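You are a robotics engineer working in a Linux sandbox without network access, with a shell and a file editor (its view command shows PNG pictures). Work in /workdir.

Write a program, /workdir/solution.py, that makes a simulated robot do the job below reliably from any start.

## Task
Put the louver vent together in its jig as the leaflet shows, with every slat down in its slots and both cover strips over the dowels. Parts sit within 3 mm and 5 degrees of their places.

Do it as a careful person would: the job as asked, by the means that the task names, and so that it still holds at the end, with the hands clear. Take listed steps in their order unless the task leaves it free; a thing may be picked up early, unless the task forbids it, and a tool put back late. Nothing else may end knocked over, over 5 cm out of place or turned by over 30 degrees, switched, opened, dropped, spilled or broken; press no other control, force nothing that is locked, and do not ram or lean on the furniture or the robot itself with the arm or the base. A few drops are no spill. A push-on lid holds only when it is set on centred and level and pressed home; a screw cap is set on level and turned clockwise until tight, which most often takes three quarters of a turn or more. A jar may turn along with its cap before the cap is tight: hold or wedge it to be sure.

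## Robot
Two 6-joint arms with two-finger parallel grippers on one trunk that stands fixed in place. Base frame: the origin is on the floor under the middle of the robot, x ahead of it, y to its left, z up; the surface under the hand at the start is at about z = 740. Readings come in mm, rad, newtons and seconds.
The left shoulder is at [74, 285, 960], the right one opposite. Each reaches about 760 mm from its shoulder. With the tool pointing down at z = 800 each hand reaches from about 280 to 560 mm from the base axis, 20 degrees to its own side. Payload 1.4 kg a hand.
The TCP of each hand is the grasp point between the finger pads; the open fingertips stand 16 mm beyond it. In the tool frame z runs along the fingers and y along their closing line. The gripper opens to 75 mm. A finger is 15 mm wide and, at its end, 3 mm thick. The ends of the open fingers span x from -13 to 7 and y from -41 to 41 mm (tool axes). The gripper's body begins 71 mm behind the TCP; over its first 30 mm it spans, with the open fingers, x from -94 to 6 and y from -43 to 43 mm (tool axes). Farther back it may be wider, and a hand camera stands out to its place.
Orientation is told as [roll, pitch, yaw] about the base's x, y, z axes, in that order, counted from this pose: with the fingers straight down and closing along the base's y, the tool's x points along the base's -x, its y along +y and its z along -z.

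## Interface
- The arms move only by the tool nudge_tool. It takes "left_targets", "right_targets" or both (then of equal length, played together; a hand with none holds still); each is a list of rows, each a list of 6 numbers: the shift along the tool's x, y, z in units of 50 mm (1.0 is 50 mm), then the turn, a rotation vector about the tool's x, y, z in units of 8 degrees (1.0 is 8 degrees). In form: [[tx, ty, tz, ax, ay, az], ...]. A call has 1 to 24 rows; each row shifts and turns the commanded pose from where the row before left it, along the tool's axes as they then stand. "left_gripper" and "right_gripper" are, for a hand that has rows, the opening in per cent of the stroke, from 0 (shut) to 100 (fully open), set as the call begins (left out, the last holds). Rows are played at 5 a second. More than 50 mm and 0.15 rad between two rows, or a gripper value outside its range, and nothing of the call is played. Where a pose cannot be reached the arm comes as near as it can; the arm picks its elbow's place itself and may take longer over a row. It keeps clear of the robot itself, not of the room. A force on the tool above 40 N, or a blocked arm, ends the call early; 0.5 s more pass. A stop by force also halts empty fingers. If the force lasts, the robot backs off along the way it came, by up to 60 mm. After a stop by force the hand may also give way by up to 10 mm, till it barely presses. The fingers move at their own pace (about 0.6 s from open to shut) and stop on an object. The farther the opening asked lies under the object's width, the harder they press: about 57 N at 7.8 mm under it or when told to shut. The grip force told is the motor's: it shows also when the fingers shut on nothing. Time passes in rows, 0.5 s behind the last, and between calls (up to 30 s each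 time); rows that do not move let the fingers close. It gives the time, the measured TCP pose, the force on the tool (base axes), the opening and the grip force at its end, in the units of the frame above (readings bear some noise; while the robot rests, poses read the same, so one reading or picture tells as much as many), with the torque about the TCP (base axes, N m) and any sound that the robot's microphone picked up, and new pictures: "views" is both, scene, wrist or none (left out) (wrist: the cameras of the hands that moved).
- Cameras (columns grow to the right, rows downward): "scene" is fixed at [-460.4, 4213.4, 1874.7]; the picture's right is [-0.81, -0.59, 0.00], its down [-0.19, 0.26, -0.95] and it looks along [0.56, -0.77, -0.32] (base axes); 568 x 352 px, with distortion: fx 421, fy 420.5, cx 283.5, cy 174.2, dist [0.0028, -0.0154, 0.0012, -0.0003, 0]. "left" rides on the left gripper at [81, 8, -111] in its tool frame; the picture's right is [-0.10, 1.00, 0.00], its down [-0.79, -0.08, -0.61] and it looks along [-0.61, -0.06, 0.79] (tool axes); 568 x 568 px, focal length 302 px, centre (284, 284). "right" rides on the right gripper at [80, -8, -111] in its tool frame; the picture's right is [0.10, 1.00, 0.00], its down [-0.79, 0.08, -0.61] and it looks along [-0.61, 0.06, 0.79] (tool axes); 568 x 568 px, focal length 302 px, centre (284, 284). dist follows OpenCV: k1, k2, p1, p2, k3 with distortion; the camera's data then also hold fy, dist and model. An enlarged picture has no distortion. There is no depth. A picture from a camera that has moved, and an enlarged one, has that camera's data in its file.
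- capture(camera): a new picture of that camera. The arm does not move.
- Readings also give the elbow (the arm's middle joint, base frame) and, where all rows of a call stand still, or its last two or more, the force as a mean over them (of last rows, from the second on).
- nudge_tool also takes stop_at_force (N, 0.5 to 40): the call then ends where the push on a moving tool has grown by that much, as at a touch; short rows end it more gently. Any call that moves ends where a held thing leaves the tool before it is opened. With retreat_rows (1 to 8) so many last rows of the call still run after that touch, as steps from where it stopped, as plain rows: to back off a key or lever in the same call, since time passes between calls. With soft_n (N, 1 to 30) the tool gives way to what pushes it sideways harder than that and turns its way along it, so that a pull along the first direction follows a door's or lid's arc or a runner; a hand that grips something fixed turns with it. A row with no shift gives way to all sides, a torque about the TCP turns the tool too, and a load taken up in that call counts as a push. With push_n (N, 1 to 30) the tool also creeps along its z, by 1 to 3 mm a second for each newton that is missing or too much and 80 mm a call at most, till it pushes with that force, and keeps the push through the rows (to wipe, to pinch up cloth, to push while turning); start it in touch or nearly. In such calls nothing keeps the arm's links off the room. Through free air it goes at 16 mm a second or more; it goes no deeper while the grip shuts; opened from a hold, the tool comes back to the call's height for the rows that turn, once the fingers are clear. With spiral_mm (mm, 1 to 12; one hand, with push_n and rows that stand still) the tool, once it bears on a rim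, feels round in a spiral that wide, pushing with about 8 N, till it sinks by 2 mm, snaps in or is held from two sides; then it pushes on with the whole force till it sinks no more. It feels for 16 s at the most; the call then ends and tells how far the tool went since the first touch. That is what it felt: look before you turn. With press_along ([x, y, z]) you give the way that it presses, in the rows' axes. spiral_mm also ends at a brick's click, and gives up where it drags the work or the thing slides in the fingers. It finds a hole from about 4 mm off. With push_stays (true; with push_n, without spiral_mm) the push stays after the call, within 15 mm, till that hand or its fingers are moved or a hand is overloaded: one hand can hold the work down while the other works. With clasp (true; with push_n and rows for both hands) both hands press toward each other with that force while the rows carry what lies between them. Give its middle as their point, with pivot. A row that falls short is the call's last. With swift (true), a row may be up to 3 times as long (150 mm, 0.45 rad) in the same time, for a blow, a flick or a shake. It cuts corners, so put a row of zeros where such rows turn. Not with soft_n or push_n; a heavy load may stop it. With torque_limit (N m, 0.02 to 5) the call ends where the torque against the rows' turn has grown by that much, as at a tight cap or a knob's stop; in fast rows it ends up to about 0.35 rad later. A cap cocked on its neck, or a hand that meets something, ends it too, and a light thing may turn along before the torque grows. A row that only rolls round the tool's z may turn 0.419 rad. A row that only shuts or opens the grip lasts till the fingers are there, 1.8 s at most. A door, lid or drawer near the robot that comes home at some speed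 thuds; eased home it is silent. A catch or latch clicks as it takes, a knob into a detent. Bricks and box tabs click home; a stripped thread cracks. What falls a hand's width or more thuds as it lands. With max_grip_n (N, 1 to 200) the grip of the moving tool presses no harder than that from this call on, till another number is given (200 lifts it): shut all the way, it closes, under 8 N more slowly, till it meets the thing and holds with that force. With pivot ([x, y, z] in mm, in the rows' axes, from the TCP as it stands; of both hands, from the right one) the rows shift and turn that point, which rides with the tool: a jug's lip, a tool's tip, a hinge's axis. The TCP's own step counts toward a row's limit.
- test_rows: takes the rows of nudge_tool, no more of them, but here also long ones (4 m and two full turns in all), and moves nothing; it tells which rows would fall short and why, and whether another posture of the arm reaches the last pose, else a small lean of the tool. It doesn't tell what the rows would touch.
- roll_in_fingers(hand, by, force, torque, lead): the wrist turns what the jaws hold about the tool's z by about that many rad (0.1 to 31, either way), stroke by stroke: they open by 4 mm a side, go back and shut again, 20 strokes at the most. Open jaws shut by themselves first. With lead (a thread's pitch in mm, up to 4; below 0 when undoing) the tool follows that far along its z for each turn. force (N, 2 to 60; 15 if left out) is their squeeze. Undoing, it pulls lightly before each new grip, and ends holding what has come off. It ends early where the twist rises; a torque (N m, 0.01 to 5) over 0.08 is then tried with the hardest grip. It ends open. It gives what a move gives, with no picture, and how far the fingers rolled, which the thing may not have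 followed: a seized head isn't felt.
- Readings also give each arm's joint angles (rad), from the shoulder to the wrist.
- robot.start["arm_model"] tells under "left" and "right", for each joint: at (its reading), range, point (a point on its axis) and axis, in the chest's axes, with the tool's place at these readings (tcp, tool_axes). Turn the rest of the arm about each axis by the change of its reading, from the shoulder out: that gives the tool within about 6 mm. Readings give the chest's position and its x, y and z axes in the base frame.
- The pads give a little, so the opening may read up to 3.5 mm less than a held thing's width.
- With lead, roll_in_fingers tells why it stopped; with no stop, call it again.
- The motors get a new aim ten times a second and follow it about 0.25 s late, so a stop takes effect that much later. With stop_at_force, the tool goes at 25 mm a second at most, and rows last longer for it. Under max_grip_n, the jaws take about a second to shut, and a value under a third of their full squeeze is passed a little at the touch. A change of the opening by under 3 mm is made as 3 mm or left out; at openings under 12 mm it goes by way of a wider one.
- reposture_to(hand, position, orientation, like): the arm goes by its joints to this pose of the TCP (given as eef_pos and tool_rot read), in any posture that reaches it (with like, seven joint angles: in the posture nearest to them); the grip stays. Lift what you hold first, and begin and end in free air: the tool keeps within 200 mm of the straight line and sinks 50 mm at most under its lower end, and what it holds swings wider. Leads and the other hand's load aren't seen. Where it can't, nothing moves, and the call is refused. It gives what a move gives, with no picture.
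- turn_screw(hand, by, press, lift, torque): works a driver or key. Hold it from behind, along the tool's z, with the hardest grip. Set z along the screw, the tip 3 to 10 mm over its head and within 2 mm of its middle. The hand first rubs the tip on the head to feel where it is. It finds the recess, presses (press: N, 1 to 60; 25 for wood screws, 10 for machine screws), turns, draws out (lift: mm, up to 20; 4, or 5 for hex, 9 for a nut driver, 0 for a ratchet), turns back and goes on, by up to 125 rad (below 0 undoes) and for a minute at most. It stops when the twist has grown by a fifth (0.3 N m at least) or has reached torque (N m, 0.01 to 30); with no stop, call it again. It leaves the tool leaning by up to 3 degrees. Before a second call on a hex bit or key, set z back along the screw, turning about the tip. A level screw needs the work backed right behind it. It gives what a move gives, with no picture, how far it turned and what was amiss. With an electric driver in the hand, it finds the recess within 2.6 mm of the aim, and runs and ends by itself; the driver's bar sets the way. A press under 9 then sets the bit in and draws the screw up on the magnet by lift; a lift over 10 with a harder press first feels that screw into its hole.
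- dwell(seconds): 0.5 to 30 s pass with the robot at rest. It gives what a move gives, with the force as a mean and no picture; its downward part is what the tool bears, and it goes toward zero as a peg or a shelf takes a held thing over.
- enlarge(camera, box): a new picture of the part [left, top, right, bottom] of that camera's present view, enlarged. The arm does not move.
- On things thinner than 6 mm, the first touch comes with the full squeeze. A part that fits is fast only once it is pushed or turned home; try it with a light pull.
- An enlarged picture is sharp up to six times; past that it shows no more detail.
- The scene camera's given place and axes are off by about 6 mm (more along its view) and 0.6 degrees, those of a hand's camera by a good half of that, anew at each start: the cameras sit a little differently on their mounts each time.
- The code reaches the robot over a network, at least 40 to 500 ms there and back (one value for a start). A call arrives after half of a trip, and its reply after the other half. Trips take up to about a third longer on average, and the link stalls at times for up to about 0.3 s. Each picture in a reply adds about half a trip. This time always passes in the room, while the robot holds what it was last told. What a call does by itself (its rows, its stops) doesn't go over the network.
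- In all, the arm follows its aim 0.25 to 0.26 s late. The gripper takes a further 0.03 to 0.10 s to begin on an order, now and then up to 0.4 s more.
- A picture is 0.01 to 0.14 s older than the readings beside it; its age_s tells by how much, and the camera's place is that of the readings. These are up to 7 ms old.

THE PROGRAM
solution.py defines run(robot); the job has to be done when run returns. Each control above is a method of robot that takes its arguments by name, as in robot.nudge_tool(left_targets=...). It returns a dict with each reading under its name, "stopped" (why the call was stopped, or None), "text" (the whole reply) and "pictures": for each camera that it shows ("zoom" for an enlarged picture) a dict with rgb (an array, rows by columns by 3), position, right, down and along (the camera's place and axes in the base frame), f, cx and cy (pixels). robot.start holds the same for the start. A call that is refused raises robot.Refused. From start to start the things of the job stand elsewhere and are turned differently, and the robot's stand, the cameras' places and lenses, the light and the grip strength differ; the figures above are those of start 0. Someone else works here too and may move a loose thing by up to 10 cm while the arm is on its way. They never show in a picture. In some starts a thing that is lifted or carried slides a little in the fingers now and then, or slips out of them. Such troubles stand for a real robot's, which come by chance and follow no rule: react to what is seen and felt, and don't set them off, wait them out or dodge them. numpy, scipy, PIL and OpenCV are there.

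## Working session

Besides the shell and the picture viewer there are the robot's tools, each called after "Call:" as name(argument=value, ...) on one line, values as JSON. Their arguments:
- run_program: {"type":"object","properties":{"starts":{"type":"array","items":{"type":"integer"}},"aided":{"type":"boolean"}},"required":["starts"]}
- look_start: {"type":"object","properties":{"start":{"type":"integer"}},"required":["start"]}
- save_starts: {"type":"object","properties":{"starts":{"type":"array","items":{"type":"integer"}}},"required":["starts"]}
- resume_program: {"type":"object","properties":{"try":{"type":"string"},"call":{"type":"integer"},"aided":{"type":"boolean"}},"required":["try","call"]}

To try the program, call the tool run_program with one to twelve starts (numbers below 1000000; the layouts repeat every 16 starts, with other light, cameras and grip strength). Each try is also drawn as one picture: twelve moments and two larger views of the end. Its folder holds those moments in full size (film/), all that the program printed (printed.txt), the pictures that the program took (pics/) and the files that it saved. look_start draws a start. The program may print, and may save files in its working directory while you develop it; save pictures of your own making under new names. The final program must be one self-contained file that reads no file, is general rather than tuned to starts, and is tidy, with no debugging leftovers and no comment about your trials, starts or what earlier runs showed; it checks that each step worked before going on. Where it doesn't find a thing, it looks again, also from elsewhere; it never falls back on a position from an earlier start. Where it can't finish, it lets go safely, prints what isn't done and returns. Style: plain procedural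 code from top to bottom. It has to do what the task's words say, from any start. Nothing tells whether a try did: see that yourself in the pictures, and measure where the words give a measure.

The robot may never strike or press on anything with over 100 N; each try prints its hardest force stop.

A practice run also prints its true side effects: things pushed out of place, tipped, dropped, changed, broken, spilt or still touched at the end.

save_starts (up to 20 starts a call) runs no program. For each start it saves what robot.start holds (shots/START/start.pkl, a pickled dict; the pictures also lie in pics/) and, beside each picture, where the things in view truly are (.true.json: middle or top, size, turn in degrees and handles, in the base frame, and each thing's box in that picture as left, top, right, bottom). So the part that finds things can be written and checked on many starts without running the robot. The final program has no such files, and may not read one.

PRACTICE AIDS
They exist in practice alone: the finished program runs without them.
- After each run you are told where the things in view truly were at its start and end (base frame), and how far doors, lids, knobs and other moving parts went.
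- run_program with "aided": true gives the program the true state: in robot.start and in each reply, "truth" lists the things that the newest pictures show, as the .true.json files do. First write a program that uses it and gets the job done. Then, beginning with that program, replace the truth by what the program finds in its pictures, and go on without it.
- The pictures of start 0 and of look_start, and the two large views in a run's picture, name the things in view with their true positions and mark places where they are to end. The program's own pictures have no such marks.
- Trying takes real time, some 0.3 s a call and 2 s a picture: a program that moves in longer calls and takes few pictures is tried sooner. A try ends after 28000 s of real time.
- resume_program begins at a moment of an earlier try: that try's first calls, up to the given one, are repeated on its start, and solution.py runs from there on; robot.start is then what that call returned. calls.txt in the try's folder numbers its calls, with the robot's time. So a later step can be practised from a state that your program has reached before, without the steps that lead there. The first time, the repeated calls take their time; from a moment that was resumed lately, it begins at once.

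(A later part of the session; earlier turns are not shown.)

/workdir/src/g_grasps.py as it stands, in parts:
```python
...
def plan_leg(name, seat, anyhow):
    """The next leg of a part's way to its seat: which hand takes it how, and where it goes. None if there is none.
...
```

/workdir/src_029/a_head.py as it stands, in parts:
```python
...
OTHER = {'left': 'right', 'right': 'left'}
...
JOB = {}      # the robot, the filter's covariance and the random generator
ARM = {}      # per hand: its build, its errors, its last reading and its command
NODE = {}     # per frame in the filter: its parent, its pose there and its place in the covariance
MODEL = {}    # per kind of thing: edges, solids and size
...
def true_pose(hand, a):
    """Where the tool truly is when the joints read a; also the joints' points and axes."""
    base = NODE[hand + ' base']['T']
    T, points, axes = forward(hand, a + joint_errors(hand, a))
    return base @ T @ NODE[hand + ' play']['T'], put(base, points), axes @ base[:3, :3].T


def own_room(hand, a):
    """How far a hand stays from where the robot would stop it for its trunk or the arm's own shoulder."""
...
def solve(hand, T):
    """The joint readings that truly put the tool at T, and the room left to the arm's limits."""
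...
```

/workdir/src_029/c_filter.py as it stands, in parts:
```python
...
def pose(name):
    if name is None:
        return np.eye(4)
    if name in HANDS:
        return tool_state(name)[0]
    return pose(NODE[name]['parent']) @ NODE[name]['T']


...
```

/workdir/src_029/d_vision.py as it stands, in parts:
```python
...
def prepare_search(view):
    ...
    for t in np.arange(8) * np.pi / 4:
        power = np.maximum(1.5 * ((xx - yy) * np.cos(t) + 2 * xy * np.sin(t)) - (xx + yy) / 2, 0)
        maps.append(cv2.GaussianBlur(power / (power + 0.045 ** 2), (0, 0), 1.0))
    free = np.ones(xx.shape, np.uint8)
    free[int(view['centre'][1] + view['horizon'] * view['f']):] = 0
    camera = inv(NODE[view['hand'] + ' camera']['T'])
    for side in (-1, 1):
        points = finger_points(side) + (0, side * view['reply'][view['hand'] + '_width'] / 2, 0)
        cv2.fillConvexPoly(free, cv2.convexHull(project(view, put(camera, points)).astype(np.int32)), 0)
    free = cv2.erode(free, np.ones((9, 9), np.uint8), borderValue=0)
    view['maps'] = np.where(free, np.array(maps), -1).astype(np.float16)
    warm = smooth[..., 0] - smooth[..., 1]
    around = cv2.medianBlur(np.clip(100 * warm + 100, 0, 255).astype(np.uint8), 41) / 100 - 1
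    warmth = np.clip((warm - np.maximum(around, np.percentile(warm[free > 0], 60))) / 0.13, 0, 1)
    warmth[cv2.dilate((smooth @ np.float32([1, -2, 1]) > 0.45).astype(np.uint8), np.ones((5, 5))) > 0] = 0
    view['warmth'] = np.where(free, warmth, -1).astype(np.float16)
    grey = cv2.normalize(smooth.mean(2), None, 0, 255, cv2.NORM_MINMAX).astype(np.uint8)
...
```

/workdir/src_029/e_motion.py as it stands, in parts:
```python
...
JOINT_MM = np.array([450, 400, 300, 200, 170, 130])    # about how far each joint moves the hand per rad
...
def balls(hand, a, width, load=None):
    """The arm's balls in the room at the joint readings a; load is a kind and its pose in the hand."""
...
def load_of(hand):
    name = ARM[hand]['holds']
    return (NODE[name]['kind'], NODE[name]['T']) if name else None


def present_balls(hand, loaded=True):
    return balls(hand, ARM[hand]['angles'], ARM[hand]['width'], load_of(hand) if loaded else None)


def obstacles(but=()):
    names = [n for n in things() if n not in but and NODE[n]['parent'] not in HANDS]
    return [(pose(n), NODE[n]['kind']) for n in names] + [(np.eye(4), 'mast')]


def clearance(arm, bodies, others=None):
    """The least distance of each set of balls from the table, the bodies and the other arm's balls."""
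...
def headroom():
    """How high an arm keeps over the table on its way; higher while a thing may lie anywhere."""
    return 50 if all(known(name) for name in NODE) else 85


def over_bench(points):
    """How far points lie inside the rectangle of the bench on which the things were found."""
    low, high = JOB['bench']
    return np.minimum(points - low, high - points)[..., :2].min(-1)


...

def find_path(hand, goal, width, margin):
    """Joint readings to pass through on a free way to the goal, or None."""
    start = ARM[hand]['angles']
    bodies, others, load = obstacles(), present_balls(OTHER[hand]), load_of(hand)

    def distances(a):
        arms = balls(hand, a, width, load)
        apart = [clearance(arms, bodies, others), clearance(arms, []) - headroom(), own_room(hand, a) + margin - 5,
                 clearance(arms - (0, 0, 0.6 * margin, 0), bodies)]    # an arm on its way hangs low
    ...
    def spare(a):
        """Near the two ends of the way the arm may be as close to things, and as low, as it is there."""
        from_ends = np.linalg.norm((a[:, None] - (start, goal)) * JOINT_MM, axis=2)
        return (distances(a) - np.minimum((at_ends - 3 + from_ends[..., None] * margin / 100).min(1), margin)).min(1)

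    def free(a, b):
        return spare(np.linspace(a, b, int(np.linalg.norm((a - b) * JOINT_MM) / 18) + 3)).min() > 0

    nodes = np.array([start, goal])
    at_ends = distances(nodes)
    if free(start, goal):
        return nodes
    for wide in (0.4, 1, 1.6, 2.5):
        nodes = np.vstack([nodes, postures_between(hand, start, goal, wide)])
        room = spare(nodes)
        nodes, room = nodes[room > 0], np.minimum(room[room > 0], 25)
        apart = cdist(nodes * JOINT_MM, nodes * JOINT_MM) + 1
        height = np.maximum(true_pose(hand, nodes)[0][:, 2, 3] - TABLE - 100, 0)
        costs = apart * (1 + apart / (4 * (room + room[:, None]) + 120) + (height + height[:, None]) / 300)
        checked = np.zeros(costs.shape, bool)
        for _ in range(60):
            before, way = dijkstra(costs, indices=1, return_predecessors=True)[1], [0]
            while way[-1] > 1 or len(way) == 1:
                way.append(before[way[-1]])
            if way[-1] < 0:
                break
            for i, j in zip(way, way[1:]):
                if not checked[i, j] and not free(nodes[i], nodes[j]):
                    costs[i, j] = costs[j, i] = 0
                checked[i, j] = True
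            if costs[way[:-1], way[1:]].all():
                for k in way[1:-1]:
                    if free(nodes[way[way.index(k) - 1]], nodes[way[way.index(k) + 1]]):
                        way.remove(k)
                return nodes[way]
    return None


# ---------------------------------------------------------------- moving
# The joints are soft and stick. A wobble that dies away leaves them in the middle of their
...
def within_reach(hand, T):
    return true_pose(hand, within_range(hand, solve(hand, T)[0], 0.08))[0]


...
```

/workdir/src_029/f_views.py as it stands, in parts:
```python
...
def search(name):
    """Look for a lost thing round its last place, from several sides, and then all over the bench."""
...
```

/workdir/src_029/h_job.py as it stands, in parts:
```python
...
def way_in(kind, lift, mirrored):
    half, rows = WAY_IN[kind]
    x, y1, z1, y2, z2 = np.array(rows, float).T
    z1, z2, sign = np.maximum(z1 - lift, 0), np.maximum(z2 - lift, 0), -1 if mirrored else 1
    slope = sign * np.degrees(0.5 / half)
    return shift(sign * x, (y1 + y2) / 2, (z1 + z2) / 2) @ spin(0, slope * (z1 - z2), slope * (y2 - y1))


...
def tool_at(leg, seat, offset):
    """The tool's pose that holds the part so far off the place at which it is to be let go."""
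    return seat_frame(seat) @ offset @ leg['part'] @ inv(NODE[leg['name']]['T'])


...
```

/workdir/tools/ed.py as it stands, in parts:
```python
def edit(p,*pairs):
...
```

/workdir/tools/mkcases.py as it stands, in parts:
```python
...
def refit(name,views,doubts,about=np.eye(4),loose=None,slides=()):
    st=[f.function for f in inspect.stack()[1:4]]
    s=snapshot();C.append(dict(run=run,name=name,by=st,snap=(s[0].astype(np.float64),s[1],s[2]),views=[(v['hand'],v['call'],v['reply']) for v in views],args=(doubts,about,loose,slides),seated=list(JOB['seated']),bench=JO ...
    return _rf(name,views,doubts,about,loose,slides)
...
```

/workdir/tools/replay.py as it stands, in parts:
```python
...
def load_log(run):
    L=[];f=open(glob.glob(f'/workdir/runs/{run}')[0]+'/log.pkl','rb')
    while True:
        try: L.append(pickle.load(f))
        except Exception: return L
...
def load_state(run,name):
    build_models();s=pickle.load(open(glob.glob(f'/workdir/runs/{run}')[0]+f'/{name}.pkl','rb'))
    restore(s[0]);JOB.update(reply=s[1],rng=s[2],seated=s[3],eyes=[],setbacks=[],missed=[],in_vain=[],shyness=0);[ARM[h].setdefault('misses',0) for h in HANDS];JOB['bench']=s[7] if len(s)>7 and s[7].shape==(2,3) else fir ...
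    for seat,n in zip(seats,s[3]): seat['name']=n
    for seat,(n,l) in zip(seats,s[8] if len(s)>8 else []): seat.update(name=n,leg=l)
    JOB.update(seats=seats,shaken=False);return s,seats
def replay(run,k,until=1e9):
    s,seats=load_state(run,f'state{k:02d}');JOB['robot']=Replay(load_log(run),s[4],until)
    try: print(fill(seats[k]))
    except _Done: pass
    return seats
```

View /workdir/view/a.jpg

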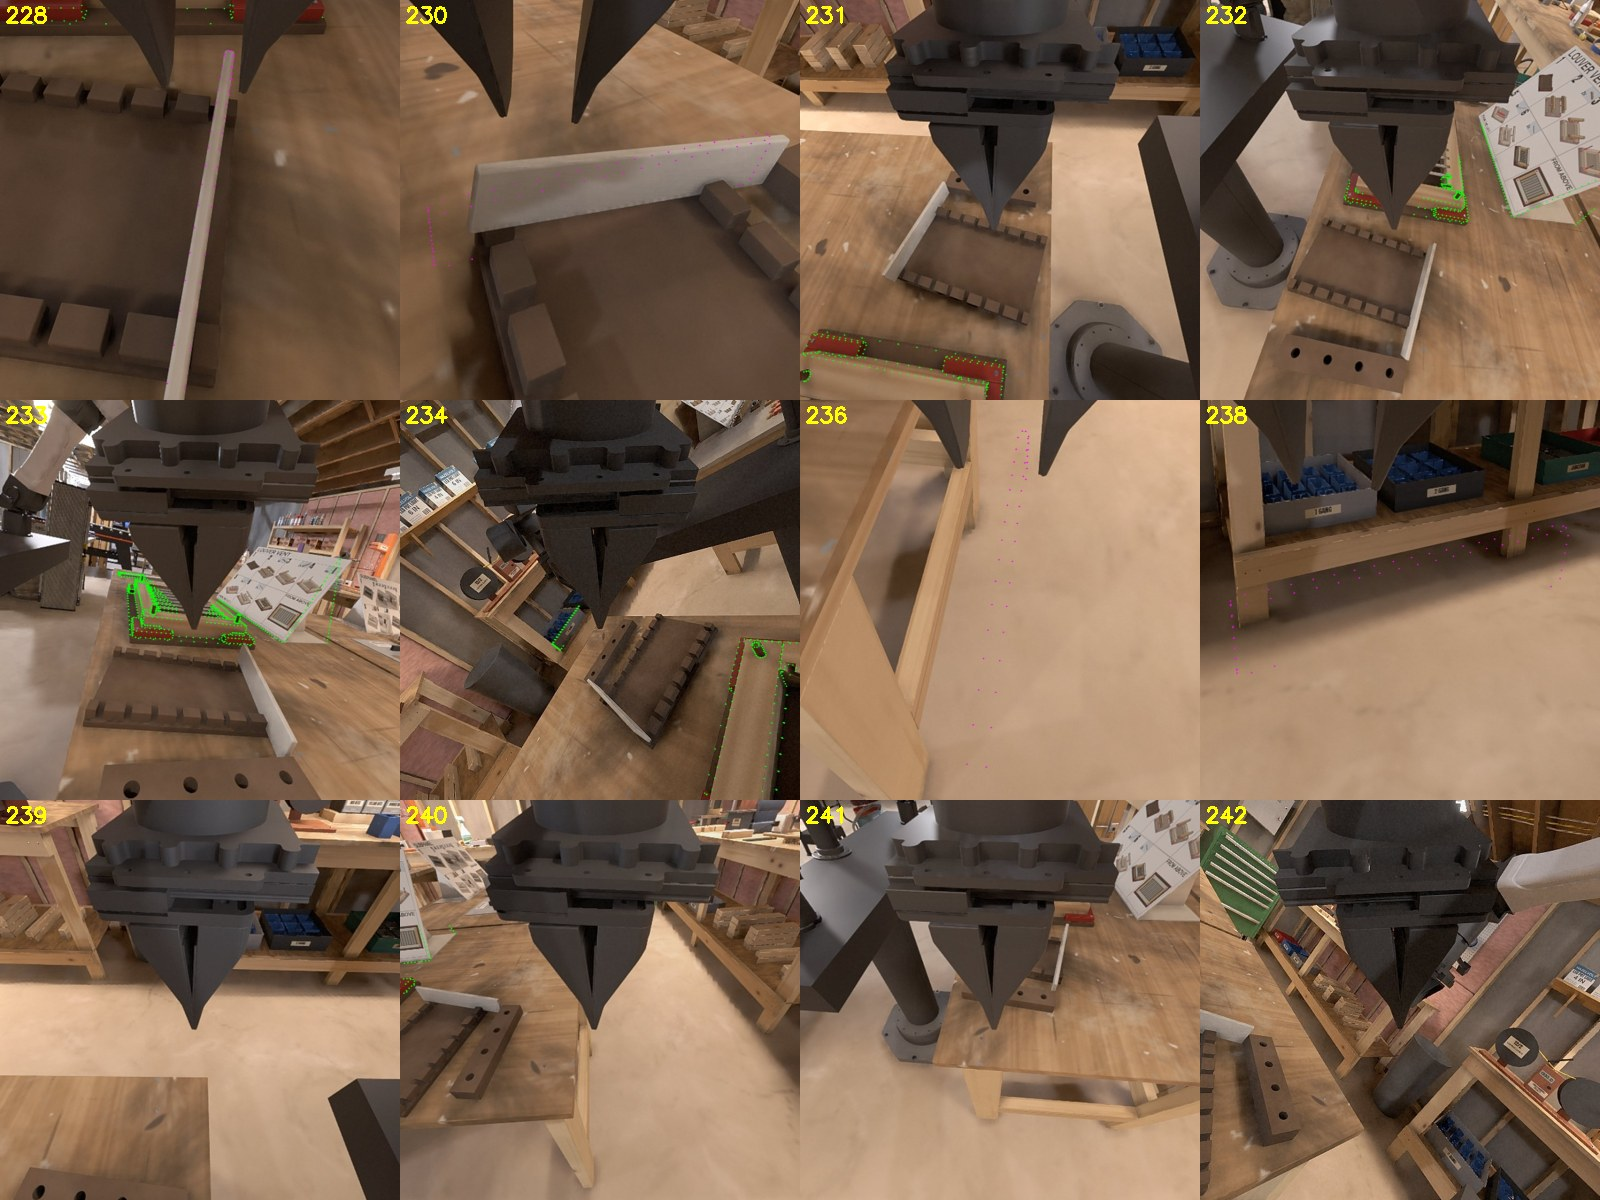

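```bash
cd /workdir && cat > /tmp/c3.py <<'E'
exec(open('tools/dev.py').read()); exec(open('tools/replay.py').read())
for run,lo,hi in (('030_start1012',850,1030),('030_start1032',655,900)):
    L=load_log(run);last=None
    for i,(n,k,r) in enumerate(L):
        if not lo<=i<=hi: continue
        tr=r.get('truth') or []
        s=[(tuple(int(round(x)) for x in t.get('centre',t.get('top'))),t.get('turn_deg',t.get('turn'))) for t in tr if 'slat' in t['name'] and t.get('centre',t.get('top'))[1]<-120]
        if s and s!=last: print(i,n,s);last=s
E
python3 /tmp/c3.py | cut -c1-220; grep -n "comb\|block" src/b_models.py; python3 tools/vs.py 030_start1032 4 400 158 159 160 162 164 166 193 195 196 197 198 199
```

```text
850 nudge_tool [((509, -216, 766), None), ((536, -238, 771), None), ((441, -202, 750), None)]
851 nudge_tool [((508, -216, 792), None), ((536, -238, 771), None), ((441, -202, 750), None)]
852 nudge_tool [((506, -216, 831), None), ((536, -238, 771), None), ((441, -202, 750), None)]
854 nudge_tool [((536, -238, 771), None), ((441, -202, 750), None)]
861 capture [((536, -238, 771), None)]
885 enlarge [((536, -238, 771), None), ((441, -202, 750), None)]
903 capture [((536, -238, 771), None)]
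912 capture [((536, -238, 771), None), ((441, -202, 750), None)]
941 capture [((536, -238, 771), None)]
947 capture [((536, -238, 771), None), ((441, -202, 750), None)]
960 capture [((536, -238, 771), None)]
1004 nudge_tool [((548, -240, 772), None)]
1005 nudge_tool [((549, -241, 773), None)]
1006 nudge_tool [((553, -242, 771), None)]
1007 nudge_tool [((551, -240, 766), None)]
655 dwell [((197, -249, 766), None), ((225, -248, 766), None), ((253, -246, 766), None)]
664 nudge_tool [((196, -249, 766), None), ((224, -248, 766), None), ((252, -246, 766), None)]
665 nudge_tool [((196, -249, 766), None), ((224, -248, 766), None), ((252, -247, 794), None)]
666 nudge_tool [((196, -249, 766), None), ((224, -248, 766), None), ((251, -248, 835), None)]
668 nudge_tool [((196, -249, 766), None), ((224, -248, 766), None), ((250, -208, 761), None)]
694 nudge_tool [((203, -249, 766), None), ((231, -248, 766), None), ((252, -209, 762), None)]
695 nudge_tool [((203, -249, 766), None), ((231, -247, 795), None), ((252, -208, 791), None)]
696 nudge_tool [((203, -249, 766), None), ((231, -246, 831), None), ((251, -207, 827), None)]
698 nudge_tool [((203, -249, 766), None), ((417, -171, 911), None), ((411, -139, 881), None)]
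699 nudge_tool [((203, -249, 766), None), ((421, -168, 909), None), ((414, -136, 878), None)]
700 nudge_tool [((203, -249, 766), None), ((421, -168, 913), None), ((414, -136, 883), None)]
701 nudge_tool [((203, -249, 766), None), ((421, -169, 910), None), ((414, -137, 880), None)]
702 nudge_tool [((203, -249, 766), None), ((420, -168, 913), None), ((414, -136, 882), None)]
716 nudge_tool [((203, -249, 766), None), ((432, -163, 907), None), ((425, -131, 877), None)]
717 nudge_tool [((203, -249, 766), None), ((429, -164, 910), None), ((422, -133, 879), None)]
718 nudge_tool [((203, -249, 766), None), ((430, -163, 910), None), ((423, -132, 880), None)]
719 nudge_tool [((203, -249, 766), None), ((428, -165, 911), None), ((421, -133, 880), None)]
721 nudge_tool [((203, -249, 766), None), ((427, -165, 911), None), ((420, -133, 880), None)]
722 nudge_tool [((203, -249, 766), None), ((427, -165, 911), None), ((420, -134, 880), None)]
728 dwell [((203, -249, 766), None), ((426, -165, 911), None), ((420, -134, 880), None)]
731 dwell [((203, -249, 766), None), ((426, -166, 911), None), ((420, -134, 880), None)]
732 nudge_tool [((203, -249, 766), None)]
30:def block(xs, ys, zs):
60:    return edges, [block((-x, x), (-y, y), (-z, z))]
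72:        solids += [block(outline[[1, 3], 0], outline[[1, 3], 1], heights),
73:                   block(outline[[3, 5], 0], outline[[3, 5], 1], heights)]
76:        solids.append(block((-x, x), (-y, y), (0, z - 0.5)))
86:    solids = [block((-168, 168), (out, back), (-19, 0)), block((-130, 130), (out, back), (-19, 19)),
87:              block((-168, 168), (out, face), (-19, SLOT_FLOOR))]
93:        solids.append(block((130 * s, 168 * s), (out, face), (-19, 0)))
112:    return edges, [block((-120, 120), (-19, 19), (0, 19)), block((-81.7, 81.7), (-19, 19), (-19, 19))]
118:    return edges, [block((-29, 29), (-3.5, 3.5), (-3.5, 3.5))]
145:    palm = [block((-94, 8), (-62, 62), (-101, -55)), block((-90, 2), (-46, 46), (-215, -100)),
146:            block((0, 102), (-24, 24), (-138, -102))]
155:        'comb': (bar((70, 112, 10), 6, 8), (70, 112, 10)),
156:        'block': (bar((90, 19, 11), 16, 4), (90, 19, 11)),
162:        'beam': (([np.zeros((0, 7))], [block((-200, 160), (-545, 545), (770, 859))]), (200, 545, 859)),
163:        'mast': (([np.zeros((0, 7))], [block((-70, 35), (-40, 40), (859, 1600))]), (70, 40, 1600)),
```

View /workdir/view/a.jpg

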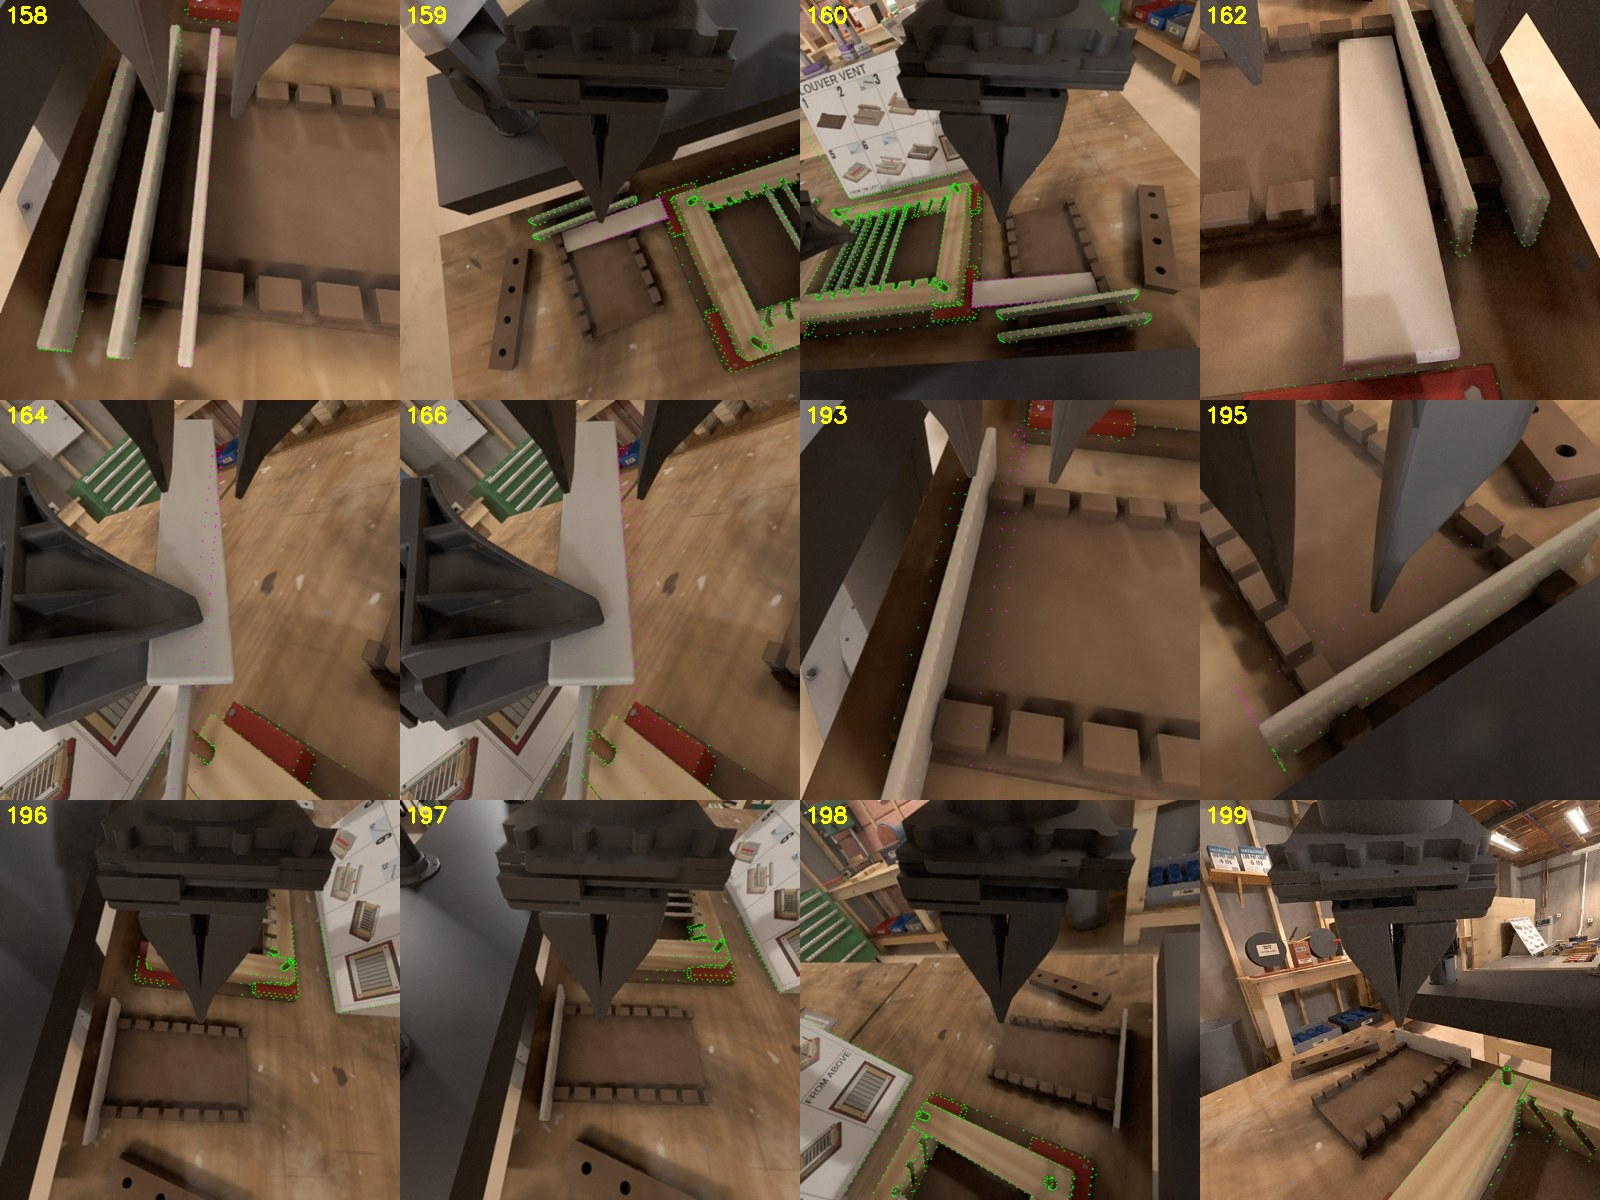

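```bash
cd /workdir && cat > /tmp/c4.py <<'E'
import glob,re,collections
D=collections.defaultdict(list)
for f in sorted(glob.glob('runs/0[12][0-9]_*/trace.txt')+glob.glob('runs/030_*/trace.txt')):
    cur=None
    for l in open(f):
        m=re.search(r'LEG (\w+ ?\w*) (left|right) cost.*open (\d+)',l)
        if m: cur=(m[1].rstrip(' 0123456789'),m[2][0],int(m[3]));continue
        if 'LEG' in l: cur=None
        m=re.search(r'grip (\w) 0 -> ([\d.]+)',l)
        if m and cur and m[1]==cur[1]: D[cur[0]].append((float(m[2]),f[5:19],l.split(']')[0][1:]));cur=None
for k,v in D.items():
    c=collections.Counter(round(x[0]) for x in v);print(k,sorted(c.items()))
print([x for x in D['slat'] if 6<x[0]<33 or x[0]>36])
print([x for x in D['strip'] if 12<x[0]<31 or x[0]>34.5])
E
python3 /tmp/c4.py; cat > /tmp/c5.py <<'E'
exec(open('tools/dev.py').read()); exec(open('tools/replay.py').read())
L=load_log('030_start1012');last=None
for i,(n,k,r) in enumerate(L[:860]):
    tr=r.get('truth') or []
    s=[(t['name'][-4:],)+tuple(int(round(x)) for x in t.get('centre',t.get('top'))) for t in tr if 'slat' in t['name'] and t.get('centre',t.get('top'))[1]<-150 and (t.get('centre',t.get('top'))[0]>520 or 'louver' not in t['name'])]
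    if len(s)>1 and s!=last: print(i,n,[k_ for k_ in k if 'targets' in k_],s);last=s
E
python3 /tmp/c5.py | cut -c1-200 | tail -20
```

```text
far stile [(0, 2), (37, 9), (38, 80), (39, 1)]
near stile [(37, 7), (38, 82), (43, 3)]
rail [(0, 5), (37, 46), (38, 199), (41, 2), (42, 1), (45, 1)]
dowel [(0, 1), (8, 227), (9, 119), (27, 1), (38, 1)]
slat [(0, 16), (4, 2), (5, 414), (6, 4), (19, 1), (34, 1), (35, 30), (41, 1)]
strip [(0, 7), (11, 1), (33, 116)]
[(6.4, '021_start111/t', '1020'), (6.4, '021_start97/tr', '973'), (19.2, '030_start1012/', '1005'), (40.9, '030_start1032/', '694')]
[]
26 capture [] [('slat', 546, -206, 766), ('comb', 449, -196, 750)]
248 capture [] [('slat', 530, -240, 771), ('comb', 435, -203, 750)]
416 capture [] [('slat', 530, -239, 771), ('comb', 435, -203, 750)]
679 capture [] [('slat', 535, -237, 771), ('comb', 439, -202, 750)]
711 nudge_tool ['right_targets'] [('slat', 534, -237, 771), ('comb', 439, -202, 750)]
755 nudge_tool ['right_targets'] [('slat', 535, -238, 771), ('comb', 440, -202, 750)]
801 nudge_tool ['right_targets'] [('slat', 536, -238, 771), ('comb', 441, -202, 750)]
```

```bash
cd /workdir && cat > /tmp/c6.py <<'E'
exec(open('tools/dev.py').read()); exec(open('tools/replay.py').read())
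for run,sb in (('030_start1012','sb1103'),('030_start1013','sb1076'),('030_start1013','sb1106')):
    s,seats=load_state(run,sb)
    seat=[x for x in seats if not x['name']][0];hand='left';name=ARM[hand]['holds']
    leg=plan_leg(name,seat,False)
    way=way_in('strip',leg['part'][2,3],0);T=tool_at(leg,seat,way[0])
    goal=solve(hand,within_reach(hand,T))[0];start=ARM[hand]['angles']
    print(run,sb,seat['title'],'start',start,'goal',goal);print(' part now',pose(name)[:3,3],pose(name)[:3,0],'goal',(T@NODE[name]['T'])[:3,3],(T@NODE[name]['T'])[:3,0],'bench',JOB['bench'].ravel(),'leaflet',pose('leaflet')[:3,3],pose('leaflet')[:3,0],MODEL['leaflet']['half'])
    bodies,others,load=obstacles(),present_balls(OTHER[hand]),load_of(hand)
    a=np.linspace(start,goal,11);arms=balls(hand,a,33,load)
    print(np.array([clearance(arms,bodies,others),clearance(arms,[])-headroom(),own_room(hand,a),clearance(arms-(0,0,15,0),bodies),over_bench((true_pose(hand,a)[0]@load[1])[:,:3,3]),clearance(arms[:,arms[0,:,3]==0],[(np.eye(4),'beam')])]).round(0))
E
python3 /tmp/c6.py
```

```text
030_start1012 sb1103 far strip start [ 0.36 -0.61  0.88  0.74 -0.18  0.26] goal [-0.15 -0.4   0.35  1.38 -0.62  1.41]
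 part now [631.07 495.36 806.76] [ 0.99  0.1  -0.02] goal [614.37 128.29 832.6 ] [ 0.01 -1.   -0.  ] bench [ 336.7  -438.6   739.8   987.88  655.57  998.69] leaflet [873.59 208.47 872.51] [-0.08  1.    0.  ] [210.   96.5 132.5]
[[ 58.  18. -26. -23.  -9.  10.   6.   5.  13.  17.  14.]
 [  8.   5.   3.   3.   4.   6.   9.  14.  20.  26.  34.]
 [219. 210. 200. 190. 179. 168. 156. 144. 131. 118. 105.]
 [ 43.  18. -30. -28. -15.   5.   2.   5.   9.   9.   1.]
 [160. 196. 232. 269. 306. 316. 314. 308. 301. 290. 278.]
 [ 58.  55.  53.  53.  54.  56.  59.  64.  70.  76.  84.]]
030_start1013 sb1076 near strip start [ 0.29 -0.59  0.77  0.95 -0.1   0.22] goal [-0.54 -1.26  1.77  0.79 -0.37  0.98]
 part now [605.01 460.17 807.26] [ 1.    0.06 -0.02] goal [353.58  77.52 832.6 ] [ 0.02 -1.   -0.  ] bench [ 274.18 -470.16  739.82  930.19  599.44  998.58] leaflet [805.89 173.18 872.47] [-0.14  0.99  0.  ] [210.   96.5 132.5]
[[ 58.  -4. -43. -12.  10.  13.  18.  19.  21.  19.  16.]
 [  8.  12.  16.  20.  24.  27.  29.  32.  34.  35.  36.]
 [196. 204. 210. 215. 218. 220. 220. 219. 215. 198. 163.]
 [ 43.  -4. -48. -17.   2.   4.   4.   4.  16.   7.   1.]
 [139. 192. 242. 291. 283. 258. 228. 195. 158. 119.  79.]
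 [ 58.  62.  66.  70.  74.  77.  79.  82.  84.  85.  86.]]
030_start1013 sb1106 near strip start [ 0.3  -0.52  0.63  1.01 -0.05  0.12] goal [-0.59 -1.23  1.72  0.79 -0.36  0.91]
 part now [593.7  470.92 807.12] [ 0.99  0.17 -0.02] goal [353.6   77.55 832.6 ] [ 0.02 -1.    0.  ] bench [ 274.18 -470.16  739.82  930.19  599.44  998.58] leaflet [805.89 173.2  872.47] [-0.14  0.99  0.  ] [210.   96.5 132.5]
[[ 57.  22. -38. -14.  11.  14.  19.  20.  22.  20.  16.]
 [  7.  12.  16.  20.  24.  27.  30.  32.  34.  35.  36.]
 [175. 188. 198. 206. 212. 216. 218. 219. 217. 201. 163.]
 [ 42.  22. -41. -19.   3.   1.   4.   5.  16.   7.   1.]
 [129. 182. 233. 283. 280. 256. 228. 195. 159. 120.  79.]
 [ 57.  62.  66.  70.  74.  77.  80.  82.  84.  85.  86.]]
```

```bash
cd /workdir && cat > /tmp/c7.py <<'E'
exec(open('tools/dev.py').read()); exec(open('tools/replay.py').read())
src=open('src/e_motion.py').read()
a=src.index('def find_path');b=src.index('# ---------------------------------------------------------------- moving')
code=src[a:b].replace("                    costs[i, j] = costs[j, i] = 0\n","                    costs[i, j] = costs[j, i] = 0; FAIL.append((wide,i,j,why(nodes[i],nodes[j])))\n").replace("    nodes = np.array([start, goal])\n","""    def why(a,b):
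        q=np.linspace(a,b,30);fe=np.linalg.norm((q[:, None] - (start, goal)) * JOINT_MM, axis=2)
        s=distances(q) - np.minimum((at_ends - 3 + fe[..., None] * margin / 100).min(1), margin)
        t,k=np.unravel_index(s.argmin(),s.shape);return int(t),int(k),round(s.min(),1)
    nodes = np.array([start, goal])
""").replace("        apart = cdist(nodes * JOINT_MM","        print(wide,len(nodes))\n        apart = cdist(nodes * JOINT_MM")
exec(code)
for run,sb in (('030_start1012','sb1103'),('030_start1013','sb1076')):
    s,seats=load_state(run,sb)
    seat=[x for x in seats if not x['name']][0];hand='left';name=ARM[hand]['holds']
    leg=plan_leg(name,seat,False)
    way=way_in('strip',leg['part'][2,3],0);T=tool_at(leg,seat,way[0])
    goal=solve(hand,within_reach(hand,T))[0];FAIL=[]
    r=find_path(hand,goal,33,16);print(r is not None,len(FAIL))
    import collections
    print(collections.Counter((f[0],'start' if f[1]==0 else 'goal' if f[2]==1 else 'mid',f[3][1]) for f in FAIL))
    print([f[1:] for f in FAIL[:25]])
E
python3 /tmp/c7.py | sed 's/np.int32//g; s/np.float64//g; s/np.int64//g'
```

```text
0.4 120
1 210
1.6 303
2.5 371
False 240
Counter({(0.4, 'mid', 3): 59, (1, 'mid', 3): 59, (1.6, 'mid', 3): 59, (2.5, 'mid', 3): 59, (0.4, 'start', 3): 1, (1, 'start', 3): 1, (1.6, 'start', 3): 1, (2.5, 'start', 3): 1})
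[((18), (31), (13, 3, (-35.1))), ((18), (102), (12, 3, (-27.2))), ((88), (102), (10, 3, (-26.2))), ((24), (31), (11, 3, (-27.9))), ((88), (31), (12, 3, (-32.7))), ((6), (31), (13, 3, (-27.3))), ((18), (77), (10, 3, (-41.5))), ((18), (73), (11, 3, (-38.2))), ((37), (31), (12, 3, (-28.5))), ((63), (31), (14, 3, (-30.2))), ((18), (87), (11, 3, (-36.4))), ((6), (102), (13, 3, (-20.1))), ((18), (36), (10, 3, (-37.1))), ((63), (102), (15, 3, (-21.5))), ((51), (31), (14, 3, (-32.0))), ((18), (61), (12, 3, (-43.0))), ((18), (56), (10, 3, (-35.7))), (0, (102), (13, 3, (-26.6))), ((88), (77), (9, 3, (-37.3))), ((69), (31), (13, 3, (-23.0))), ((117), (31), (13, 3, (-37.5))), ((88), (36), (8, 3, (-34.5))), ((50), (102), (14, 3, (-22.3))), ((18), (82), (11, 3, (-39.3))), ((46), (102), (14, 3, (-18.7)))]
0.4 211
1 384
1.6 522
2.5 627
False 240
Counter({(0.4, 'mid', 3): 60, (1, 'mid', 3): 60, (1.6, 'mid', 3): 60, (2.5, 'mid', 3): 60})
[((66), (193), (10, 3, (-25.0))), ((52), (187), (11, 3, (-38.4))), ((52), (15), (8, 3, (-39.6))), ((52), (193), (12, 3, (-26.7))), ((52), (161), (9, 3, (-33.8))), ((52), (164), (10, 3, (-40.4))), ((66), (161), (8, 3, (-28.8))), ((14), (193), (12, 3, (-34.2))), ((66), (187), (8, 3, (-33.6))), ((14), (187), (10, 3, (-45.2))), ((102), (43), (10, 3, (-47.1))), ((102), (15), (9, 3, (-49.6))), ((52), (43), (9, 3, (-36.8))), ((102), (187), (12, 3, (-47.6))), ((14), (161), (9, 3, (-40.0))), ((191), (193), (12, 3, (-28.1))), ((14), (15), (10, 3, (-46.3))), ((52), (112), (10, 3, (-43.5))), ((52), (77), (9, 3, (-36.3))), ((102), (103), (12, 3, (-47.0))), ((102), (164), (11, 3, (-51.1))), ((102), (77), (10, 3, (-46.9))), ((158), (193), (7, 3, (-16.3))), ((52), (103), (10, 3, (-38.1))), ((102), (112), (11, 3, (-54.5)))]
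```

```bash
cd /workdir && python3 - <<'E'
exec(open('/workdir/tools/ed.py').read())
edit('src/e_motion.py',
("""    def free(a, b):
        return spare(np.linspace(a, b, int(np.linalg.norm((a - b) * JOINT_MM) / 18) + 3)).min() > 0
""","""    def tightest(a, b):
        """The least room on the straight way between two postures, and the posture that has it."""
        postures = np.linspace(a, b, int(np.linalg.norm((a - b) * JOINT_MM) / 18) + 3)
        room = spare(postures)
        return room.min(), postures[room.argmin()]
"""),
("    if free(start, goal):\n","    if tightest(start, goal)[0] > 0:\n"),
("""                if not checked[i, j] and not free(nodes[i], nodes[j]):
                    costs[i, j] = costs[j, i] = 0
""","""                least, where = (1, None) if checked[i, j] else tightest(nodes[i], nodes[j])
                if least <= 0:
                    to = cdist(nodes * JOINT_MM, [where * JOINT_MM])
                    costs[(to + to.T) ** 2 - apart ** 2 < (60 - 3 * least) ** 2] *= 1.5    # steps that pass close by
                    costs[i, j] = costs[j, i] = 0
"""),
("if free(nodes[way[way.index(k) - 1]], nodes[way[way.index(k) + 1]]):","if tightest(nodes[way[way.index(k) - 1]], nodes[way[way.index(k) + 1]])[0] > 0:"))
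E
cat > /tmp/c8.py <<'E'
exec(open('tools/dev.py').read()); exec(open('tools/replay.py').read())
new=find_path
src=open('src_029/e_motion.py').read()
exec(src[src.index('def find_path'):src.index('# ---------------------------------------------------------------- moving')]);old=find_path
for run,sb in (('030_start1012','sb1103'),('030_start1013','sb1076'),('030_start1013','sb1106')):
    s,seats=load_state(run,sb)
    seat=[x for x in seats if not x['name']][0];hand='left';name=ARM[hand]['holds']
    leg=plan_leg(name,seat,False)
    way=way_in('strip',leg['part'][2,3],0);T=tool_at(leg,seat,way[0])
    goal=solve(hand,within_reach(hand,T))[0]
    for m in (26,16):
      for f in (new,):
        o=[]
        for k in range(4):
            t=time.time();r=f(hand,goal,33,m);o.append((None if r is None else (len(r),int(np.linalg.norm(np.diff(r,axis=0)*JOINT_MM,axis=1).sum())),round(time.time()-t,1)))
        print(run,sb,m,o)
E
python3 /tmp/c8.py
```

```text
030_start1012 sb1103 26 [(None, 1.9), (None, 2.0), (None, 1.9), (None, 1.9)]
030_start1012 sb1103 16 [(None, 2.0), (None, 2.1), (None, 2.0), (None, 1.9)]
030_start1013 sb1076 26 [(None, 2.5), (None, 2.5), (None, 2.7), (None, 2.8)]
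030_start1013 sb1076 16 [(None, 3.0), (None, 2.9), (None, 3.2), (None, 3.0)]
030_start1013 sb1106 26 [(None, 2.7), (None, 2.7), (None, 2.5), (None, 2.6)]
030_start1013 sb1106 16 [(None, 2.8), (None, 2.8), ((4, 681), 0.6), (None, 2.9)]  File "<stdin>", line 5
    ""","""    def tightest(a, b):
        ^^^^^^^^^^^^^^^^^^^^^^^^^^
SyntaxError: invalid syntax. Perhaps you forgot a comma?
```

```bash
cd /workdir && python3 - <<'E'
exec(open('/workdir/tools/ed.py').read())
edit('src/e_motion.py',
('''    def free(a, b):
        return spare(np.linspace(a, b, int(np.linalg.norm((a - b) * JOINT_MM) / 18) + 3)).min() > 0
''','''    def tightest(a, b):
        """The least room on the straight way between two postures, and the posture that has it."""
        postures = np.linspace(a, b, int(np.linalg.norm((a - b) * JOINT_MM) / 18) + 3)
        room = spare(postures)
        return room.min(), postures[room.argmin()]
'''),
("    if free(start, goal):\n","    if tightest(start, goal)[0] > 0:\n"),
('''                if not checked[i, j] and not free(nodes[i], nodes[j]):
                    costs[i, j] = costs[j, i] = 0
''','''                least, where = (1, None) if checked[i, j] else tightest(nodes[i], nodes[j])
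                if least <= 0:
                    to = cdist(nodes * JOINT_MM, [where * JOINT_MM])
                    costs[(to + to.T) ** 2 - apart ** 2 < (60 - 3 * least) ** 2] *= 1.5    # steps that pass close by
                    costs[i, j] = costs[j, i] = 0
'''),
("if free(nodes[way[way.index(k) - 1]], nodes[way[way.index(k) + 1]]):","if tightest(nodes[way[way.index(k) - 1]], nodes[way[way.index(k) + 1]])[0] > 0:"))
E
python3 /tmp/c8.py
```

```text
030_start1012 sb1103 26 [((4, 522), 0.3), ((5, 649), 0.2), ((4, 489), 0.9), ((5, 490), 0.8)]
030_start1012 sb1103 16 [((4, 525), 0.2), ((4, 475), 0.2), ((4, 501), 0.2), ((5, 570), 0.2)]
030_start1013 sb1076 26 [((4, 701), 1.1), ((5, 769), 1.1), ((5, 715), 1.0), ((4, 677), 1.1)]
030_start1013 sb1076 16 [((3, 646), 1.1), ((4, 690), 1.1), ((4, 652), 1.0), ((4, 728), 1.2)]
030_start1013 sb1106 26 [((4, 777), 1.1), ((3, 730), 1.1), ((5, 709), 1.0), ((6, 768), 0.9)]
030_start1013 sb1106 16 [((5, 701), 1.0), ((4, 725), 1.0), ((3, 681), 0.9), ((5, 686), 1.0)]
```

```bash
cd /workdir && grep -h "path " runs/030_*/trace.txt | awk '{print $4,$5}' | sort | uniq -c; sed -n 1,200p tools/trace.py
```

```text
     11 16 False
      4 16 True
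     33 26 False
      9 9 False
      2 9 True
# development tail: wraps the program's functions, writes trace.txt, overlay pictures and a replay log
import pickle,time,os,traceback
np.set_printoptions(precision=1,suppress=True,linewidth=200)
TR=dict(f=None,n=0,calls=0,views=0,t0=time.time(),log=[],stop=globals().get('STOP_AFTER'),pics=True,quiet=0)
def note(*a):
    print(f"[{TR['calls']}]",*a,file=TR['f'],flush=True)
def _draw(v,names=None):
    im=np.clip(np.exp(v['log'])-12,0,255)[...,::-1]/255.;im=(255*im**.8).astype(np.uint8)
    im=cv2.resize(im,None,fx=1.5,fy=1.5,interpolation=cv2.INTER_CUBIC);C=pose(v['hand']+' camera');B=bodies_in_room(v['hand'])
    for n in things():
        if n in('comb','block'):continue
        e,uv,nn,J=visible_edges(v,C,NODE[n]['kind'],pose(n),B)
        for p in (uv+.5)*1.5-.5: cv2.circle(im,tuple((p*16).astype(int).tolist()),18,(255,0,255) if names and n in names else (0,255,0),-1,cv2.LINE_AA,4)
    cv2.imwrite(f"v{v['id']:03d}.jpg",im[::-1,::-1],[1,85])
def _dump(fn,x=None): pickle.dump((snapshot(),JOB['reply'],JOB['rng'],seated(),TR['calls'],TR['views'],x,JOB['bench'],[(s['name'],s['leg']) for s in JOB['seats']]),open(fn+'.pkl','wb'))
def _wrap(name,before=None,after=None):
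    f=globals()[name]
    def g(*a,**k):
        c=before(*a,**k) if before else None
        try: r=f(*a,**k)
        except Setback as e:
            if not getattr(e,'told',0): e.told=1;note('SETBACK in',name,':',e);_dump(f"sb{TR['calls']:04d}",(name,a,k))
            raise
        if after: after(r,c,*a,**k)
        return r
    globals()[name]=g
def _tell(leg):
    if 'touch' in leg: return f"DRAG {leg['name']} {leg['hand']} cost {leg['cost']:.1f} at {put(leg['touch'],[(0,0,16)])[0]} z {(pose(leg['name'])@leg['touch'])[:3,2].round(2).tolist()} by {leg['move'][:3,3]} to {leg['goal'][:3,3]}"
    G=leg['grasp'];k=NODE[leg['name']]['kind']
    o=f"{leg['name']} {leg['hand']} cost {leg['cost']:.1f} tip {put(G,[(0,0,16)])[0]} z {G[:3,2].round(2).tolist()}"
    if 'approach' in leg: o+=f" open {leg['opening']:.0f} askew {min(gap(leg['approach'],S@G)[1] for S in symmetries(k)):.0f}"
    return o+(f" stop {leg['stopover'][:3,3]} aloft {leg['aloft']}" if 'stopover' in leg else f" lift {leg['part'][2,3]:.1f} rel {leg['release']:.0f}")
def _dt(A,B): d=untwist(inv(A)@B);return np.r_[d[:3],np.degrees(d[3:])]
def _mv(r,c,*a): TR['views']+=1;r['id']=TR['views'];r['call']=TR['calls']
_wrap('make_view',after=_mv)
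_wrap('next_leg',after=lambda r,c,*s:note('LEG',_tell(r)))
def _rf(r,c,name,views,*a,**k):
    s=snapshot();t=[measure_all(v,[name])[name] for v in views];restore(s)
    note('  refit',name,r is not None,'v',[v['id'] for v in views],'moved',_dt(c,NODE[name]['T']),'tally',*[x.round().astype(int).ravel().tolist() for x in t])
    if TR['pics']:
        for v in views: take_reading(v['reply']);_draw(v,[name])
    restore(s)
_wrap('refit',lambda name,*a,**k:NODE[name]['T'],_rf)
_wrap('settle',lambda *a,**k:TR['calls'],lambda r,c,h,T,*a,**k:note('  settle',h[0],TR['calls']-c,_dt(T,pose(h))) if TR['calls']-c>2 or gap(T,pose(h))[0]>1 else 0)
_wrap('set_grip',after=lambda r,c,h,w:note(f"  grip {h[0]} {w:.0f} -> {ARM[h]['width']} {JOB['reply'][h+'_grip_force']}N"))
def _os(r,c,*a):
    if TR.get('last')!=r.round(2).tolist(): note('  off',r.ravel(),'F',JOB['reply'][NODE[a[0]]['parent']+'_wrist_force'] if NODE[a[0]]['parent'] in HANDS else '')
    TR['last']=r.round(2).tolist()
_wrap('off_seat',after=_os)
def _fd(r,c,names,views,*a,**k):
    if not names: return
    note('  find',names,r,[(n,pose(n)[:3,3].round().tolist(),round(np.degrees(np.arctan2(pose(n)[1,0],pose(n)[0,0])))) for n in names if known(n)],'v',views[0]['id'],views[-1]['id'])
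    if len(views)<5 and TR['pics']:
        s=snapshot()
        for v in views: take_reading(v['reply']);_draw(v,names)
        restore(s)
def _fb4(names,views,*a):
    if len(a)>1: _dump(f"find{TR['calls']:04d}",(names,[(v['hand'],v['call'],v['reply']) for v in views],a[0]))
_wrap('find',_fb4,_fd)
for _n in('take','leave','put_in','check_seat','go','glide','choose_view','plan_leg'): _wrap(_n)
for _n in('search','push_home','drive_again','put_away','park','drag'): _wrap(_n,lambda *a,_n=_n:note(' ',_n,[x for x in a if isinstance(x,str)]))
_wrap('find_path',lambda *a:time.process_time(),lambda r,c,h,g,w,m:note('  path',h,m,r is not None,round(time.process_time()-c,1)) if r is None or m<26 else 0)
class _Stop(BaseException): pass
def _fb(seat):
    if not seat['leg']: _dump(f"state{len(seated()):02d}")
    if TR['stop'] is not None and len(seated())>=TR['stop']: raise _Stop()
    note('RESEAT' if seat['leg'] else 'SEAT',len(seated()),seat['title'],f"t={time.time()-TR['t0']:.0f} cpu={time.process_time():.0f}")
_wrap('fill',_fb)
class _Robot:
    def __init__(s,r): s.r=r;s.start=r.start;s.file=open('log.pkl','wb');s.keep('start',{},r.start)
    def keep(s,n,k,q):
        q=dict(q)
        if q.get('pictures'): q['pictures']={c:dict(p,rgb=cv2.imencode('.png',np.asarray(p['rgb']))[1]) for c,p in q['pictures'].items() if c!='scene'}
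        pickle.dump((n,k,q),s.file);s.file.flush()
    def __getattr__(s,n):
        if n=='Refused': return s.r.Refused
        def f(**k):
            q=getattr(s.r,n)(**k);TR['calls']+=1;s.keep(n,k,q)
            if q.get('stopped'): note('  STOPPED',q['stopped'])
            for l in q['text'].split('\n'):
                if 'reach' in l or 'sound' in l or 'hear' in l: note('  TEXT',l[:200])
            return q
        return f
_run=run
if globals().get('RESUME'):
    _S=pickle.load(open(RESUME,'rb'))
    def _run(robot):
        build_models();restore(_S[0]);JOB.update(robot=robot,reply=_S[1],rng=_S[2],bench=_S[7],shyness=0,missed=[],seats=list_seats(),shaken=False);TR['views']=_S[5];take_reading(robot.start);TR['calls']=_S[4]
        for s,(n,l) in zip(JOB['seats'],_S[8] if len(_S)>8 else [(n,None) for n in _S[3]]): s.update(name=n,leg=l)
        if 'AFTER_RESUME' in globals(): AFTER_RESUME()
        for seat in JOB['seats']:
            try: seat['name'] or fill(seat)
            except DeadEnd as why: print('Not done',seat['title'],why);break
def run(robot):
    TR['f']=TR['f'] or open('trace.txt','w')
    try: _run(robot if getattr(robot,'replay',0) is True else _Robot(robot))
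    except _Stop: pass
    except Exception: note(traceback.format_exc());print(traceback.format_exc()[-300:])
    note('END',len(seated()),f"t={time.time()-TR['t0']:.0f} cpu={time.process_time():.0f} rss={__import__('resource').getrusage(0).ru_maxrss//1000}");print('seated',len(seated()))
```

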